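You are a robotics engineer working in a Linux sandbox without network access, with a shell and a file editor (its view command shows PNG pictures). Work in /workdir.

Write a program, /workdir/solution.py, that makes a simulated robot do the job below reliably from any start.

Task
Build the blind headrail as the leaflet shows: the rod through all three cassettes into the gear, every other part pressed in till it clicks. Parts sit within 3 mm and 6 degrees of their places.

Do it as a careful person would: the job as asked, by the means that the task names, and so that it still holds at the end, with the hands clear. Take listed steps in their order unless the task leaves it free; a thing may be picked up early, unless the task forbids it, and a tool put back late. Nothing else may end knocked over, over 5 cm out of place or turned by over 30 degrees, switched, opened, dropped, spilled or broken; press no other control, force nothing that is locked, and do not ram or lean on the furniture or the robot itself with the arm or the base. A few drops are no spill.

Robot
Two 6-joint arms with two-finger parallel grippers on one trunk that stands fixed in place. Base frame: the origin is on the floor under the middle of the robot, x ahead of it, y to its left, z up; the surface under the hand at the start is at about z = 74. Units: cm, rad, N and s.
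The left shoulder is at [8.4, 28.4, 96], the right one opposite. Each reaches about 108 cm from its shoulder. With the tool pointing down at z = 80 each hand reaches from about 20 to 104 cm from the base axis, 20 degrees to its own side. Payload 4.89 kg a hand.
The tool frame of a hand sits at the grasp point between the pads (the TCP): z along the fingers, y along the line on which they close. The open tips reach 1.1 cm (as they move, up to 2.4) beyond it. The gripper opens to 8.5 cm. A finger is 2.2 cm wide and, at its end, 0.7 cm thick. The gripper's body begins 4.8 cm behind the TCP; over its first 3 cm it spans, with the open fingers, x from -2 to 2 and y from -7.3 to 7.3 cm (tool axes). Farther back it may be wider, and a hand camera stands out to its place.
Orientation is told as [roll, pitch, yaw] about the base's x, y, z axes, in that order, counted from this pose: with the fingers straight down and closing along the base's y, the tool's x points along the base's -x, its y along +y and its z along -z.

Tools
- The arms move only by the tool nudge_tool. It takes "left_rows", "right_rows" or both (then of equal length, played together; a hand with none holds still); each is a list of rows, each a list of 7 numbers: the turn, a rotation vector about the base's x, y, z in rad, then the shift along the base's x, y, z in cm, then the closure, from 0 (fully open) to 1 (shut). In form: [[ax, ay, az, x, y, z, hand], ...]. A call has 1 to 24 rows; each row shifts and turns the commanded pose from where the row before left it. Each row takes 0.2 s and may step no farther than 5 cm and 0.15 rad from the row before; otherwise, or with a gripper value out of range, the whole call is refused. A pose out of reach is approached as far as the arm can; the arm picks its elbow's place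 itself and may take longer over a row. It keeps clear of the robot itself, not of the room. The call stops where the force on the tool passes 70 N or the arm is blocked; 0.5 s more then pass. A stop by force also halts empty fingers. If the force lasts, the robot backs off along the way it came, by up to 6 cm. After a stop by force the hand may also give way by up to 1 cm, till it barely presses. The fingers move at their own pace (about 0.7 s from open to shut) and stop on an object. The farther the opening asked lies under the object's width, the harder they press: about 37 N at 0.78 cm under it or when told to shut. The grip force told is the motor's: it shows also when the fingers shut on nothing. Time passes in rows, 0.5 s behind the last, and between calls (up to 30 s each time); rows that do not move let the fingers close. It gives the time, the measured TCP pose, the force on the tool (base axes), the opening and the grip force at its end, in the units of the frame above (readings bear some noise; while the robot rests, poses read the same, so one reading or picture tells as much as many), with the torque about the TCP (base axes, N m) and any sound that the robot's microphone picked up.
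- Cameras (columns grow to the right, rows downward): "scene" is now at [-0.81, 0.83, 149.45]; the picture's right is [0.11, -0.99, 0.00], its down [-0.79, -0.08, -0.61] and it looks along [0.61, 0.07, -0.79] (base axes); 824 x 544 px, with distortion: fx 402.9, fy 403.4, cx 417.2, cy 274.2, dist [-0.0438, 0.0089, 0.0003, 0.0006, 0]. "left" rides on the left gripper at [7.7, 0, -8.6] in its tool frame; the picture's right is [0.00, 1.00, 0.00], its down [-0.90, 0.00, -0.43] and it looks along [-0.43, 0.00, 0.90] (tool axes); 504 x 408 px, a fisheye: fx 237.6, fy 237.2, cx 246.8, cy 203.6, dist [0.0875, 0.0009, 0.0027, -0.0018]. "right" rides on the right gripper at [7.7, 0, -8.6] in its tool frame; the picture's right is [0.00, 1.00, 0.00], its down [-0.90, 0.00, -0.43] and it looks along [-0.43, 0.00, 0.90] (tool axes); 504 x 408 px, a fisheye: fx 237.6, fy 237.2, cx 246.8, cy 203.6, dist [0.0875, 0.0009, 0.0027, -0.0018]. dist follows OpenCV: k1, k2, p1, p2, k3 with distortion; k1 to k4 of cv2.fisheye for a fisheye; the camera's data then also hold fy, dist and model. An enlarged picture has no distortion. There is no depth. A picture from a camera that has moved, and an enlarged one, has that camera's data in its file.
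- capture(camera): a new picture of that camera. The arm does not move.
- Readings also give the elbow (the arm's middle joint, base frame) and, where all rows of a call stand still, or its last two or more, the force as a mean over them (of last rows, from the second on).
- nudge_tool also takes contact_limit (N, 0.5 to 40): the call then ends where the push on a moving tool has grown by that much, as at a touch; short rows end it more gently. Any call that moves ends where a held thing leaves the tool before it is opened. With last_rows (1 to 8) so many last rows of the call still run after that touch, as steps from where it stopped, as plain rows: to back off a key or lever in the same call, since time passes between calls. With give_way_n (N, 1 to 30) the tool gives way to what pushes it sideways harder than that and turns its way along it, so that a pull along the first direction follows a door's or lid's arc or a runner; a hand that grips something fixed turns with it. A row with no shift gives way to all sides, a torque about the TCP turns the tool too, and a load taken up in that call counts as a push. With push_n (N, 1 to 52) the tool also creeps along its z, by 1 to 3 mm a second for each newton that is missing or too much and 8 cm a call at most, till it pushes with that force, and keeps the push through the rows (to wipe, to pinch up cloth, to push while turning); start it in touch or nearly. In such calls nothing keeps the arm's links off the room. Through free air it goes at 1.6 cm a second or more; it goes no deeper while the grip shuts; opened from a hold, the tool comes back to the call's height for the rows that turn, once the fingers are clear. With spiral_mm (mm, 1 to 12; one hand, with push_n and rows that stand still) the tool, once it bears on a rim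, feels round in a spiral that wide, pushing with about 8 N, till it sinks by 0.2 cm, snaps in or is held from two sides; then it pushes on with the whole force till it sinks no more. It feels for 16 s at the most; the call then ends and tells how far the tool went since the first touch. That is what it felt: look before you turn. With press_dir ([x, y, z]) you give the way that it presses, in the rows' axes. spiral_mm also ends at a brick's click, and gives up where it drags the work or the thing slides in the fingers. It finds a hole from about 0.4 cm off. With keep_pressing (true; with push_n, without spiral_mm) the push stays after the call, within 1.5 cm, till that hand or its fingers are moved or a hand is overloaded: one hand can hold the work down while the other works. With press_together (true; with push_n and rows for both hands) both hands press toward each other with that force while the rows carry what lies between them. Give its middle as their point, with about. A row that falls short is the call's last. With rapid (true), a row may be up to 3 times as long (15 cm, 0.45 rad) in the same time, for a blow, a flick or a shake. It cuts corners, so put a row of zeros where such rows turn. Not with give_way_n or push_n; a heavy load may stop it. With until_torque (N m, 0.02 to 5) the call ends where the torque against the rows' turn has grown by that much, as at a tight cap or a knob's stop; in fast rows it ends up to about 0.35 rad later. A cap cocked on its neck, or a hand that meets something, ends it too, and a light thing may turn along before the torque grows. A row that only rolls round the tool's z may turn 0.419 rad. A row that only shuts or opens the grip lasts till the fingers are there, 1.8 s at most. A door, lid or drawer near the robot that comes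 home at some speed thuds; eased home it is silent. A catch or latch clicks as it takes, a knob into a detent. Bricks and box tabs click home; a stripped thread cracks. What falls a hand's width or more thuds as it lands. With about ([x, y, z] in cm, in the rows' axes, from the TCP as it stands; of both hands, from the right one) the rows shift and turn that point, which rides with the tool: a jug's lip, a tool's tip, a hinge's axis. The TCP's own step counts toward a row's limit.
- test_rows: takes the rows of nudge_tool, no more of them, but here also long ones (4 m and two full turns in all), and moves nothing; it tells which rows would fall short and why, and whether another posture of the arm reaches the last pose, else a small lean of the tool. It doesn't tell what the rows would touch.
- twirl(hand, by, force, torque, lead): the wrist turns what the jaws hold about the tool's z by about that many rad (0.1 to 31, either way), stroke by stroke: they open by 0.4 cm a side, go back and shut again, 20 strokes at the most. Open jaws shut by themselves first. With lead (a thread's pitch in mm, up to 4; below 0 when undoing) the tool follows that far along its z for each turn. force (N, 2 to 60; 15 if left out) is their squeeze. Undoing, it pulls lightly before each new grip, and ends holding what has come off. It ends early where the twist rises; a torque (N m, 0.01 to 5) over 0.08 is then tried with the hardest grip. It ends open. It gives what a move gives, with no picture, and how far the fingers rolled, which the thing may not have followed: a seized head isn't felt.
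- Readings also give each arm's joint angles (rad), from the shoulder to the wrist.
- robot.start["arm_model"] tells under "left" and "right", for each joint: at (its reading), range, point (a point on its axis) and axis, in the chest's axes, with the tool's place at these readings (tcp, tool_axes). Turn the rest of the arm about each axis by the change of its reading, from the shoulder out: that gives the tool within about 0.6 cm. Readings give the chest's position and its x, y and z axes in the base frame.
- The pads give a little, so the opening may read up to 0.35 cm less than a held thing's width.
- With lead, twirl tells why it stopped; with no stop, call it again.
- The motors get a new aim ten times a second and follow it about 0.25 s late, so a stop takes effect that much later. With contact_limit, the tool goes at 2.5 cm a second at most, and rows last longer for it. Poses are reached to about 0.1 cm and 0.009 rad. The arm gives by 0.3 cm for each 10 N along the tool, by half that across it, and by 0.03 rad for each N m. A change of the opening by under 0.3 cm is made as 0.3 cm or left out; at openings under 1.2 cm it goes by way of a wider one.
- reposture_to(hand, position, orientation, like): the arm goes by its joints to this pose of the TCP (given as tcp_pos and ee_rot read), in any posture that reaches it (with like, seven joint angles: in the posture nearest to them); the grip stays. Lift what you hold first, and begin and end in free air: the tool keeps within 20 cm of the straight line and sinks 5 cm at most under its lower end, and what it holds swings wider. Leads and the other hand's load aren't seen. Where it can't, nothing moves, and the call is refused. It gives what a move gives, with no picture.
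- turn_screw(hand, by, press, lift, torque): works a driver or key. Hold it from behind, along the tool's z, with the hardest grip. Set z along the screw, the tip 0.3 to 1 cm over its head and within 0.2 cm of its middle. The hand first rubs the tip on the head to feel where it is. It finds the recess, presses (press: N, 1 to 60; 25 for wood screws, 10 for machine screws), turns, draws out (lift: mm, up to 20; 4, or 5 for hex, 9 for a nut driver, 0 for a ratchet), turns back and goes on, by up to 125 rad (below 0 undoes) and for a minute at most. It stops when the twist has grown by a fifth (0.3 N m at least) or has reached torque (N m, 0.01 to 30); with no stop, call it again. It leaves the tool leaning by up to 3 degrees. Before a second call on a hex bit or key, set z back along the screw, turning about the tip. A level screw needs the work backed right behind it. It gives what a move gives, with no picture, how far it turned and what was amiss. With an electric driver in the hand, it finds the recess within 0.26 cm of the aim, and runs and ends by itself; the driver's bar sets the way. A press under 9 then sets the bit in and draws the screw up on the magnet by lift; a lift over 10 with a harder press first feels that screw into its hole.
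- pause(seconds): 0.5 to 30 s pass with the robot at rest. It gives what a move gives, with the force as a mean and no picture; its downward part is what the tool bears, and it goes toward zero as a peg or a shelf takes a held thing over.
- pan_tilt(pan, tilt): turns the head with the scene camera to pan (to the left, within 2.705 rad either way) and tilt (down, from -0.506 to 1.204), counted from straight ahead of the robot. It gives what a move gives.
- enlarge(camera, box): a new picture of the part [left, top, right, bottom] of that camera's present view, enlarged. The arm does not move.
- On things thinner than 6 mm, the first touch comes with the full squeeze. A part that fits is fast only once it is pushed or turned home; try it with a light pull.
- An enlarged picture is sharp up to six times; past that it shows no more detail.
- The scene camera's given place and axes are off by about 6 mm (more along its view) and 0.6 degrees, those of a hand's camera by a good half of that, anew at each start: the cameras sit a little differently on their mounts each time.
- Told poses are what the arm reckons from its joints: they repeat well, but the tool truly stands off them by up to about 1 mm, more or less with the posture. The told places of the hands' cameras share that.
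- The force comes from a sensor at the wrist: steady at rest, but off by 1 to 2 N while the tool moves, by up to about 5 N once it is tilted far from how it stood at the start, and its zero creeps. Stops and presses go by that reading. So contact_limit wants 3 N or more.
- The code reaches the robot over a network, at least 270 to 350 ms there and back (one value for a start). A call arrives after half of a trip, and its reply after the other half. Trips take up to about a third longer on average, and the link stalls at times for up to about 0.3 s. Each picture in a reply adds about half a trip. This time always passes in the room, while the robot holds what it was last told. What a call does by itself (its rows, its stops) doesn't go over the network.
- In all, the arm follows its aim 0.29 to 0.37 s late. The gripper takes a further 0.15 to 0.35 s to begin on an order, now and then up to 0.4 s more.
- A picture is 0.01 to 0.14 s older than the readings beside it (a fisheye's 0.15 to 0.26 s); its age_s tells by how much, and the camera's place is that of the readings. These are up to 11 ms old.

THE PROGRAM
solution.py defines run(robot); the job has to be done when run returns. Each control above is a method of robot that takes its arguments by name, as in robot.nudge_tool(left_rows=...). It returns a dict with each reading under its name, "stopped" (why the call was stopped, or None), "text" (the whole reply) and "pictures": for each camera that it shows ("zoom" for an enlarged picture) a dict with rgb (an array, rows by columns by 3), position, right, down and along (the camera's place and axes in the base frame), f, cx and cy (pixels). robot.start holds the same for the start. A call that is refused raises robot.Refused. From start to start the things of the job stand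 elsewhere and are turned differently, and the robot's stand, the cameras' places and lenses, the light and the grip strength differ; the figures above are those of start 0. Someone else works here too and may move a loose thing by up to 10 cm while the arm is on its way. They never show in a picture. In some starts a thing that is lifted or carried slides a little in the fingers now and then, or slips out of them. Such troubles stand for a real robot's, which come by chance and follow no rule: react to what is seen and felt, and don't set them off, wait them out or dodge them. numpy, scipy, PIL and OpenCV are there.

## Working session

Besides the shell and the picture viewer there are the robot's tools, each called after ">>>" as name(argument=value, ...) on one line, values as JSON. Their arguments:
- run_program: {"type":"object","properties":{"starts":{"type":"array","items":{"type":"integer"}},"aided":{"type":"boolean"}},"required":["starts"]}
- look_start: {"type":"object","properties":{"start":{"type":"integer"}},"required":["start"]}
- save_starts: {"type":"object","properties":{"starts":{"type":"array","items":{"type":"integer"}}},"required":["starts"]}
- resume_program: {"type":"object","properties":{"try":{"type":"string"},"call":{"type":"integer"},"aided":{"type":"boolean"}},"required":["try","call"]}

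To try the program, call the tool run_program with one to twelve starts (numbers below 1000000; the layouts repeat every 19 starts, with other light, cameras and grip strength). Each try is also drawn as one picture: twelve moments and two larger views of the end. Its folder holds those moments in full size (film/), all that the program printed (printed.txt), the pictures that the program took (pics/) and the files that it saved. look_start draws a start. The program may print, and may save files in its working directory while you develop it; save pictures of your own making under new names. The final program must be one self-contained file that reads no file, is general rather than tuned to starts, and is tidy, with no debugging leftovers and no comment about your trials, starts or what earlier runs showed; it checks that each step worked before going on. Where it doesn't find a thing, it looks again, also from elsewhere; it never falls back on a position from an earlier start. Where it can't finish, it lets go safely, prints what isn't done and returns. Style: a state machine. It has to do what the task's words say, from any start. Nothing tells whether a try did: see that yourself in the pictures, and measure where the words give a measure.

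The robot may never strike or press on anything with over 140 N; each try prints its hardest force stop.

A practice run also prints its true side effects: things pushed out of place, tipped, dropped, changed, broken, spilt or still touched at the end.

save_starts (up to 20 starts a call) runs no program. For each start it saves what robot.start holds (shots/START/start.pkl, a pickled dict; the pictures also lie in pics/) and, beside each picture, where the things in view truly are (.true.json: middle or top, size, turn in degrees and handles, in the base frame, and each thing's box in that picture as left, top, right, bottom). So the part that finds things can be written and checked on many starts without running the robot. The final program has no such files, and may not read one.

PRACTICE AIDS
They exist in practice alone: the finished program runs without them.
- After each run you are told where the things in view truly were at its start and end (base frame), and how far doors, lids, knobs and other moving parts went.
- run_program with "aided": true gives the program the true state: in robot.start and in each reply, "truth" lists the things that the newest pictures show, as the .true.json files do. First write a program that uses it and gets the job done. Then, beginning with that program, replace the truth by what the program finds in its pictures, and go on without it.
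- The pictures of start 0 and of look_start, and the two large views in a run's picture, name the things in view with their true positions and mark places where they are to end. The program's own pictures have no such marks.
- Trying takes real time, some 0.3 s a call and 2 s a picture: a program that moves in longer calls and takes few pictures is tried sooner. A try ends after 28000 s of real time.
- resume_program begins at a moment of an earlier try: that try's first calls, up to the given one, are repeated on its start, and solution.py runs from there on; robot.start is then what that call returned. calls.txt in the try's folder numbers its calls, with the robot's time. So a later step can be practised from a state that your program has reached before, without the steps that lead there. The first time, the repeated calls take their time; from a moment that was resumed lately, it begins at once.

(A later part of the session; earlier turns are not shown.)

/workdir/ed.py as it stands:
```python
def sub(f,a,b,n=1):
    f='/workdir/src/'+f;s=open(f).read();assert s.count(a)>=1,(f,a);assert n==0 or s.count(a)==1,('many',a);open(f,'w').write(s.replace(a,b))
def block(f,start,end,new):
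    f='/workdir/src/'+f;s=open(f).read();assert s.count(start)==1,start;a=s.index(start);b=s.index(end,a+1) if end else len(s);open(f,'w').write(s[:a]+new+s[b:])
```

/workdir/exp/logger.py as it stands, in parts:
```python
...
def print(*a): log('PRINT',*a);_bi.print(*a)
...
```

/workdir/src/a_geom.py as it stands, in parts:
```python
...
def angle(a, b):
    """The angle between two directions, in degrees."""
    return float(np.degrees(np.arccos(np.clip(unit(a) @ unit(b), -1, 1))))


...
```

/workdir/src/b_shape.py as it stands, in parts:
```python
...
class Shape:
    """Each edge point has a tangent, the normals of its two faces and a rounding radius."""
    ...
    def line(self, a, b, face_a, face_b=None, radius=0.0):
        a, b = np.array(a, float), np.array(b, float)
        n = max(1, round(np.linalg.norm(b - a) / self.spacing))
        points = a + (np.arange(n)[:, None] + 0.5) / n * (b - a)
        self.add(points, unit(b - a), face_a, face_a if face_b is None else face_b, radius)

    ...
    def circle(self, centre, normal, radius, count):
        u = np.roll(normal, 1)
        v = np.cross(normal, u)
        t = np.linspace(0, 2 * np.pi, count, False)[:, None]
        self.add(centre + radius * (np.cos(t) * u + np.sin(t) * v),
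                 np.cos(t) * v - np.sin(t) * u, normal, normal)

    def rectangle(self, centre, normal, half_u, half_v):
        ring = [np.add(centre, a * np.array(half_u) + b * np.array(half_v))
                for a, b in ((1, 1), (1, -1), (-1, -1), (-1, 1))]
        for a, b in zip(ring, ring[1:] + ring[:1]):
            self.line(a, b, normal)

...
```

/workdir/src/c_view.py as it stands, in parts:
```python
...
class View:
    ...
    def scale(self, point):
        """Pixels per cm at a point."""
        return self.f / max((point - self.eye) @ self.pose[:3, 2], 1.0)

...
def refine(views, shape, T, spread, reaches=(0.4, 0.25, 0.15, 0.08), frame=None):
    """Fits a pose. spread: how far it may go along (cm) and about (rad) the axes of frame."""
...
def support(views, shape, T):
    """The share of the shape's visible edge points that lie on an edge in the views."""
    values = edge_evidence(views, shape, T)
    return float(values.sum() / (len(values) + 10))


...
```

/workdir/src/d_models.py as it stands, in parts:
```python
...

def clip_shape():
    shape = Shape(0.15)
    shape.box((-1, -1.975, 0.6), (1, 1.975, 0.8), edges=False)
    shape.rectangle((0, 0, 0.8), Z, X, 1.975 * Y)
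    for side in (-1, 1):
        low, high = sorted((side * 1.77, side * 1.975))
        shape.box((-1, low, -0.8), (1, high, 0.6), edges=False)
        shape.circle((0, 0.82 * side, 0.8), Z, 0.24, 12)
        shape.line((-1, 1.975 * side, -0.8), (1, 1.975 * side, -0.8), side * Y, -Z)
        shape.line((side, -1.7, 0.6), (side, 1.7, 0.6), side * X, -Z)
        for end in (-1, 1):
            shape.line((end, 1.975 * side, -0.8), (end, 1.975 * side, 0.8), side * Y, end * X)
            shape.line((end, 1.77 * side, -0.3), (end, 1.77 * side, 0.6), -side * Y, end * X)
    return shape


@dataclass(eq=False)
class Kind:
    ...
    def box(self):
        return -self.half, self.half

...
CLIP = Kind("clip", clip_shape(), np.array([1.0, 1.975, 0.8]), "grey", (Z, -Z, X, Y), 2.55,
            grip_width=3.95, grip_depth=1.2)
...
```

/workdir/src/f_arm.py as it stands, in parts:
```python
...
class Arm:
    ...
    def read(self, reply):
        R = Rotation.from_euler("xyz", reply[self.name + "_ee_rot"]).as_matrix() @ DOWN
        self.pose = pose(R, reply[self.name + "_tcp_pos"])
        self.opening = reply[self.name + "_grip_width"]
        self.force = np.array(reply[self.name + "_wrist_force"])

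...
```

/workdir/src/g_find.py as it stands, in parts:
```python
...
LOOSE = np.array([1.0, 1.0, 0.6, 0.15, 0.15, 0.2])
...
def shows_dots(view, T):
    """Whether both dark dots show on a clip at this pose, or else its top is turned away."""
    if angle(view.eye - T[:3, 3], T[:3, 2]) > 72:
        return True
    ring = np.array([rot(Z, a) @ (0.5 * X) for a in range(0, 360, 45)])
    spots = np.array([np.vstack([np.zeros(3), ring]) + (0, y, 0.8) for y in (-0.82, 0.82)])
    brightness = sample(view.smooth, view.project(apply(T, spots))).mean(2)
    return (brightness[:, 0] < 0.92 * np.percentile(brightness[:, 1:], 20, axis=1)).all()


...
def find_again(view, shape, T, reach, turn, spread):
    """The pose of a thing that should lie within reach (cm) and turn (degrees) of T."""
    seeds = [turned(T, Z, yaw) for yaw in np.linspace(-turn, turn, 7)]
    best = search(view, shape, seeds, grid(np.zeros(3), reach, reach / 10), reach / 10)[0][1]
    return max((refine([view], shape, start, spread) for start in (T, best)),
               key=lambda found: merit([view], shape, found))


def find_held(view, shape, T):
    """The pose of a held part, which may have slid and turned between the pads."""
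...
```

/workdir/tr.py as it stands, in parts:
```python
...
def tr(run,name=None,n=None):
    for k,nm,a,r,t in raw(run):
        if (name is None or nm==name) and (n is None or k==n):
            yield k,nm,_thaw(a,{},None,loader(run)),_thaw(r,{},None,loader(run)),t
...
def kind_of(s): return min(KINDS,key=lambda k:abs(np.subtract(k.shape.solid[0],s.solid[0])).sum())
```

View /tmp/a.png

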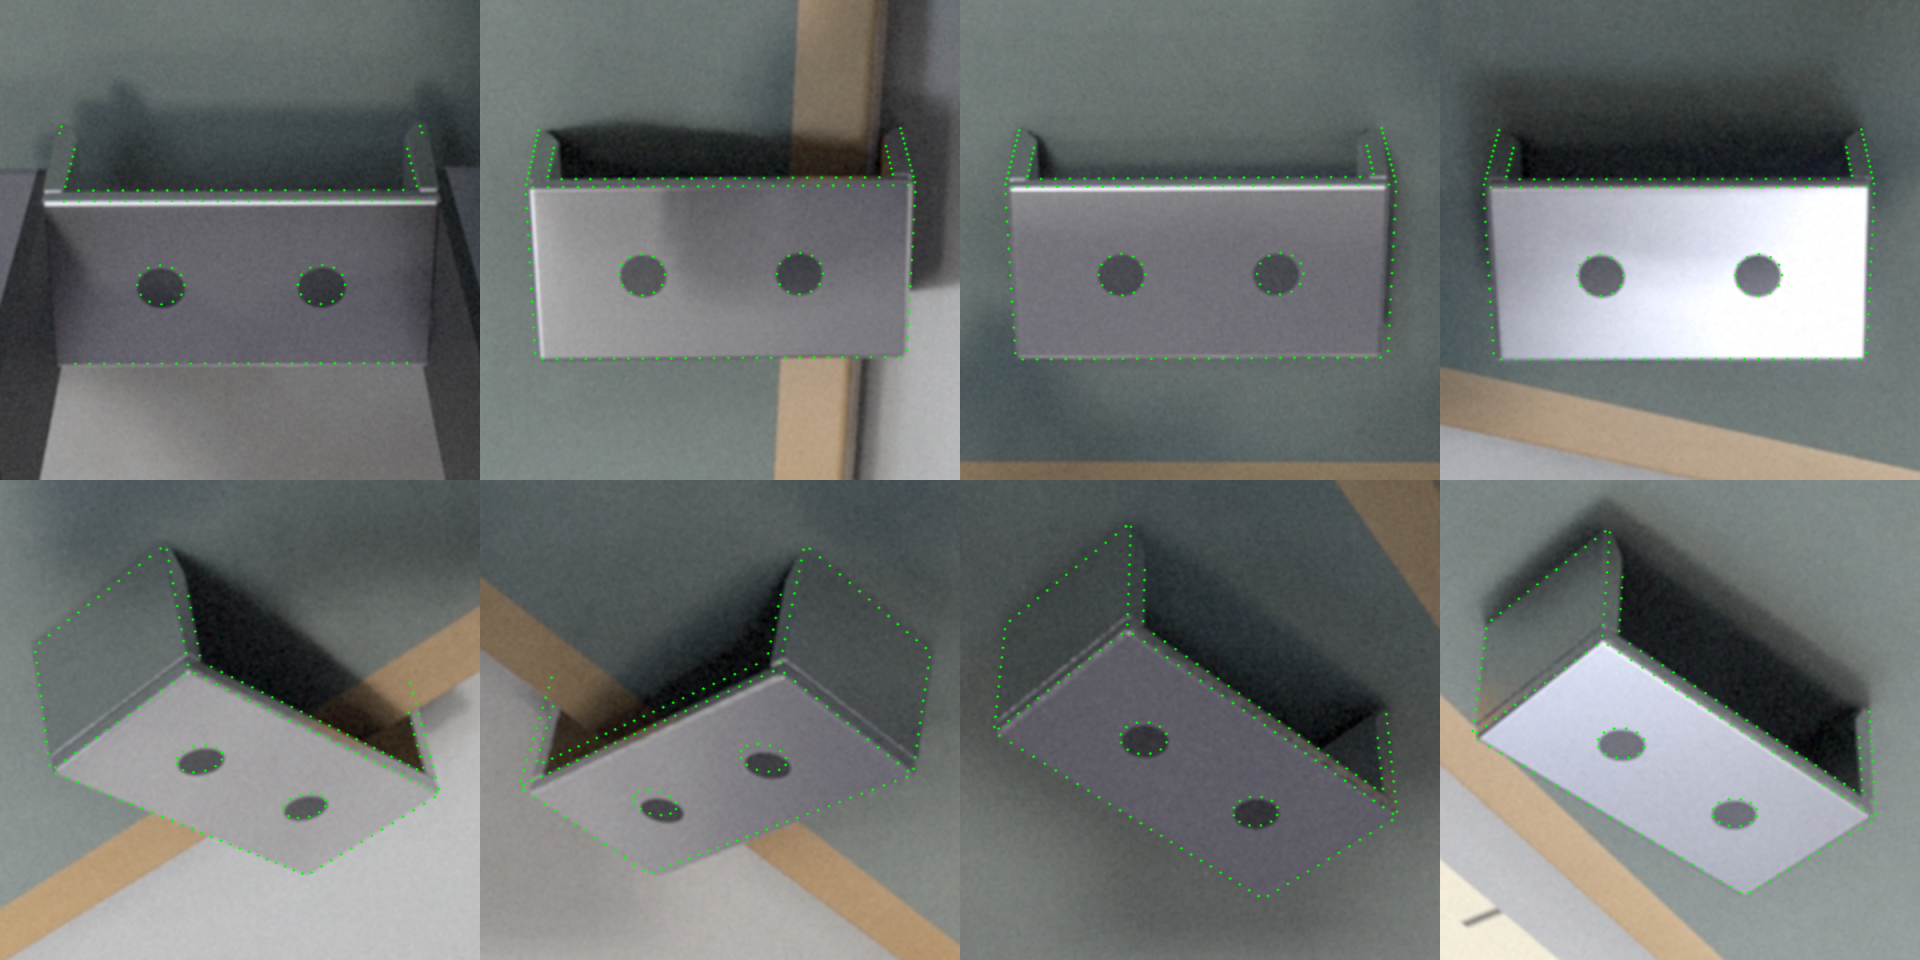

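```bash
cd /workdir; python3 - <<'E'
exec(open('/workdir/ed.py').read())
block('d_models.py','def clip_shape():','@dataclass','''def clip_shape():
    shape = Shape(0.15)
    shape.box((-1, -1.975, 0.6), (1, 1.975, 0.8), edges=False)
    shape.rectangle((0, 0, 0.79), Z, 0.97 * X, 1.915 * Y)
    for side in (-1, 1):
        low, high = sorted((side * 1.75, side * 1.96))
        shape.box((-1, low, -0.8), (1, high, 0.6), edges=False)
        shape.circle((0, 0.8 * side, 0.83), Z, 0.235, 14)
        shape.line((-1, 1.96 * side, -0.8), (1, 1.96 * side, -0.8), side * Y, -Z)
        shape.line((side, -1.7, 0.62), (side, 1.7, 0.62), side * X, -Z)
        for end in (-1, 1):
            shape.line((end, 1.96 * side, -0.8), (end, 1.96 * side, 0.6), side * Y, end * X)
            shape.line((end, 1.75 * side, -0.3), (end, 1.75 * side, 0.6), -side * Y, end * X)
    return shape


''')
sub('g_find.py','(0, y, 0.8) for y in (-0.82, 0.82)','(0, y, 0.83) for y in (-0.8, 0.8)')
E
cat > /tmp/t5.py <<'E'
exec(open('/workdir/tr.py').read())
import sys
def true(t,name,T): return min((x for x in t if name in x['name']),key=lambda c:np.linalg.norm(c['centre']-T[:3,3]))
for k,nm,(v,s,T),r,t in tr('019_start1','find_held'):
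    kd=kind_of(s)
    if kd is not CLIP: continue
    tt=true(t,'clip',r);R=find_held(v,kd.shape,T)
    print(k,'sc %.0f'%v.scale(r[:3,3]),'old',r[:3,3]-tt['centre'],'new',R[:3,3]-tt['centre'],'tilt %.1f -> %.1f true %s'%(angle(r[:3,2],Z),angle(R[:3,2],Z),tt['tilt']),'sup %.2f'%support([v],kd.shape,R))
for k,nm,a,r,t in tr('019_start1','find_again'):
    if kind_of(a[1]) is CLIP:
        tt=true(t,'clip',r);R=find_again(a[0],CLIP.shape,*a[2:]);print(k,'old',r[:3,3]-tt['centre'],'new',R[:3,3]-tt['centre'],'tilt %.1f -> %.1f true %s'%(angle(r[:3,2],Z),angle(R[:3,2],Z),tt['tilt']),'sup %.2f'%support([a[0]],CLIP.shape,R))
for k,nm,a,r,t in tr('019_start1','way_up'):
    if a[1] is CLIP:
        r=r[0];tt=true(t,'clip',r);R=refine(a[0],CLIP.shape,r,LOOSE,(.2,.12,.08));print(k,'old',r[:3,3]-tt['centre'],'new',R[:3,3]-tt['centre'],'tilt %.1f -> %.1f true %s'%(angle(r[:3,2],Z),angle(R[:3,2],Z),tt['tilt']),'sup %.2f'%support(a[0],CLIP.shape,R))
E
python3 /tmp/t5.py
```

```text
518 sc 66 old [ 0.058 -0.076 -0.244] new [-0.011 -0.076 -0.118] tilt 1.3 -> 2.7 true 2 sup 0.85
533 sc 28 old [-0.09   0.059 -0.271] new [-0.099  0.079 -0.265] tilt 3.8 -> 2.0 true 1 sup 0.82
535 sc 26 old [-0.034  0.181 -0.289] new [-0.041  0.13  -0.201] tilt 1.3 -> 2.7 true 5 sup 0.81
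542 sc 23 old [-0.041  0.32  -0.487] new [-0.071  0.263 -0.28 ] tilt 7.0 -> 10.6 true 0 sup 0.83
555 sc 23 old [-0.029  0.438 -0.887] new [-0.033  0.24  -0.47 ] tilt 7.6 -> 8.0 true 0 sup 0.85
581 sc 29 old [-0.073 -0.026 -0.094] new [-0.074  0.073  0.056] tilt 2.7 -> 1.9 true 3 sup 0.81
583 sc 26 old [-0.046 -0.05  -0.066] new [-0.052  0.011  0.034] tilt 3.0 -> 4.6 true 6 sup 0.71
590 sc 23 old [-0.085 -0.357 -0.569] new [-0.081 -0.107 -0.081] tilt 10.6 -> 9.7 true 6 sup 0.78
609 sc 23 old [-0.075 -0.234 -0.492] new [-0.076 -0.03  -0.053] tilt 2.3 -> 6.5 true 6 sup 0.81
628 sc 23 old [-0.096 -0.426 -0.666] new [-0.099 -0.21  -0.212] tilt 6.9 -> 7.4 true 2 sup 0.75
635 sc 30 old [-0.115 -0.101 -0.162] new [-0.112 -0.066 -0.102] tilt 7.1 -> 5.4 true 4 sup 0.85
637 sc 27 old [ 0.015 -0.137 -0.188] new [ 0.007 -0.08  -0.113] tilt 2.1 -> 3.5 true 4 sup 0.74
644 sc 23 old [-0.073 -0.107 -0.155] new [-0.041 -0.019  0.013] tilt 0.7 -> 2.0 true 0 sup 0.70
655 sc 24 old [-0.049 -0.052 -0.155] new [-0.018  0.067  0.112] tilt 1.0 -> 0.4 true 0 sup 0.78
510 old [-0.12  -0.092 -0.149] new [-0.078 -0.028  0.005] tilt 14.2 -> 13.9 true 13 sup 0.80
526 old [-0.026 -0.047 -0.048] new [-0.001 -0.082 -0.033] tilt 1.0 -> 1.1 true 0 sup 0.85
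574 old [-0.055 -0.003 -0.205] new [-0.054 -0.02  -0.137] tilt 3.2 -> 0.7 true 0 sup 0.73
503 old [ 0.    -0.148 -0.098] new [-0.12  -0.045  0.068] tilt 13.7 -> 13.1 true 13 sup 0.84
506 old [-0.062 -0.1   -0.032] new [-0.103 -0.061  0.044] tilt 14.0 -> 13.0 true 13 sup 0.81
567 old [ 0.052  0.088 -0.194] new [-0.041 -0.076  0.005] tilt 1.2 -> 0.3 true 0 sup 0.70
571 old [-0.029 -0.044 -0.114] new [-0.007 -0.003 -0.053] tilt 2.4 -> 0.8 true 0 sup 0.81
```

```bash
cd /workdir; cat src/a_geom.py | sed -n 1,125p
```

```text
import enum
import functools
import itertools
from dataclasses import dataclass, field

import cv2
import numpy as np
from scipy.optimize import least_squares
from scipy.spatial.transform import Rotation

# ----------------------------------------------------------------------------------------------
# Geometry. A pose is a 4 x 4 matrix; lengths are in cm.
# ----------------------------------------------------------------------------------------------

X, Y, Z = np.eye(3)


def pose(R=None, p=None):
    T = np.eye(4)
    if R is not None:
        T[:3, :3] = R
    if p is not None:
        T[:3, 3] = p
    return T


def rot(axis, degrees):
    return Rotation.from_rotvec(np.asarray(axis, float) * np.radians(degrees)).as_matrix()


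def rotvec(R):
    return Rotation.from_matrix(R[:3, :3]).as_rotvec()


def twist(v):
    """The pose for a shift v[:3] and a rotation vector v[3:]."""
    return pose(cv2.Rodrigues(np.array(v[3:6], float))[0], v[:3])


def inv(T):
    return pose(T[:3, :3].T, -T[:3, :3].T @ T[:3, 3])


def apply(T, points):
    return np.asarray(points, float) @ T[:3, :3].T + T[:3, 3]


def shifted(T, d):
    return pose(T[:3, :3], T[:3, 3] + d)


def turned(T, axis, degrees):
    """The pose turned about its own origin; the axis is given in the outer frame."""
    return pose(rot(axis, degrees) @ T[:3, :3], T[:3, 3])


def distance(A, B):
    return float(np.linalg.norm(A[:3, 3] - B[:3, 3]))


def unit(v):
    v = np.asarray(v, float)
    return v / np.maximum(np.linalg.norm(v, axis=-1, keepdims=True), 1e-9)


def angle(a, b):
    """The angle between two directions, in degrees."""
    return float(np.degrees(np.arccos(np.clip(unit(a) @ unit(b), -1, 1))))


def heading(v):
    return float(np.degrees(np.arctan2(v[1], v[0])))


def turn_between(A, B):
    """The angle between two orientations, in degrees."""
    return float(np.degrees(np.linalg.norm(rotvec(A[:3, :3].T @ B[:3, :3]))))


def aligning(a, b):
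    """The least rotation that takes direction a to direction b."""
    return rot(unit(np.cross(a, b)), angle(a, b))


def nearest_axis(v):
    k = np.abs(v).argmax()
    return np.eye(3)[k] * np.sign(v[k])


def standing_on(up):
    """A rotation that makes a thing's own direction up point upward."""
    return aligning(up, Z) if up @ Z > -0.9 else rot(X, 180)


def cube(half):
    return np.full(3, -half), np.full(3, half)


def corners(box):
    return np.array(list(itertools.product(*zip(*box))), float)


def box_distance(points, T, box):
    """The signed distance of points from a box (low corner, high corner) at pose T."""
    low, high = np.asarray(box, float)
    q = np.abs(apply(inv(T), points) - (low + high) / 2) - (high - low) / 2
    return np.linalg.norm(np.maximum(q, 0), axis=-1) + np.minimum(q.max(-1), 0)


def hidden_by(eye, points, boxes, shrink=0.03):
    """Which points are hidden from the eye by one of the boxes (all in one frame)."""
    hidden = np.zeros(len(points), bool)
    ray = points - eye
    ray = np.where(np.abs(ray) < 1e-9, 1e-9, ray)
    for low, high in boxes:
        a = (np.add(low, shrink) - eye) / ray
        b = (np.subtract(high, shrink) - eye) / ray
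        enter, leave = np.minimum(a, b).max(1), np.maximum(a, b).min(1)
        hidden |= (enter < leave) & (enter < 1) & (leave > 0)
    return hidden
```

```bash
cd /workdir && ls && wc -l src/* && cat build.sh
```

```text
__pycache__
build.sh
data.py
dev.py
ed.py
exp
mont.py
pics
runs
shots
solution.py
src
start0
tr.py
   121 src/a_geom.py
    76 src/b_shape.py
   270 src/c_view.py
   153 src/d_models.py
   136 src/e_hand.py
   219 src/f_arm.py
   370 src/g_find.py
   166 src/h_bench.py
   669 src/j_job.py
     2 src/z_run.py
  2182 total
#!/bin/bash
# build.sh            : final file
# build.sh dev [RESUME-expr] [STOP-expr] : dev build with logger, traces and checkpoints
cd /workdir
if [ "$1" = dev ]; then { cat src/[a-y]_*.py exp/logger.py exp/full.py; echo "RESUME=${2:-None}"; echo "STOP=${3:-None}"; } > solution.py
elif [ -n "$1" ]; then cat src/[a-y]_*.py exp/logger.py $1 > solution.py; else cat src/[a-z]_*.py > solution.py; fi
python3 -m py_compile solution.py
```

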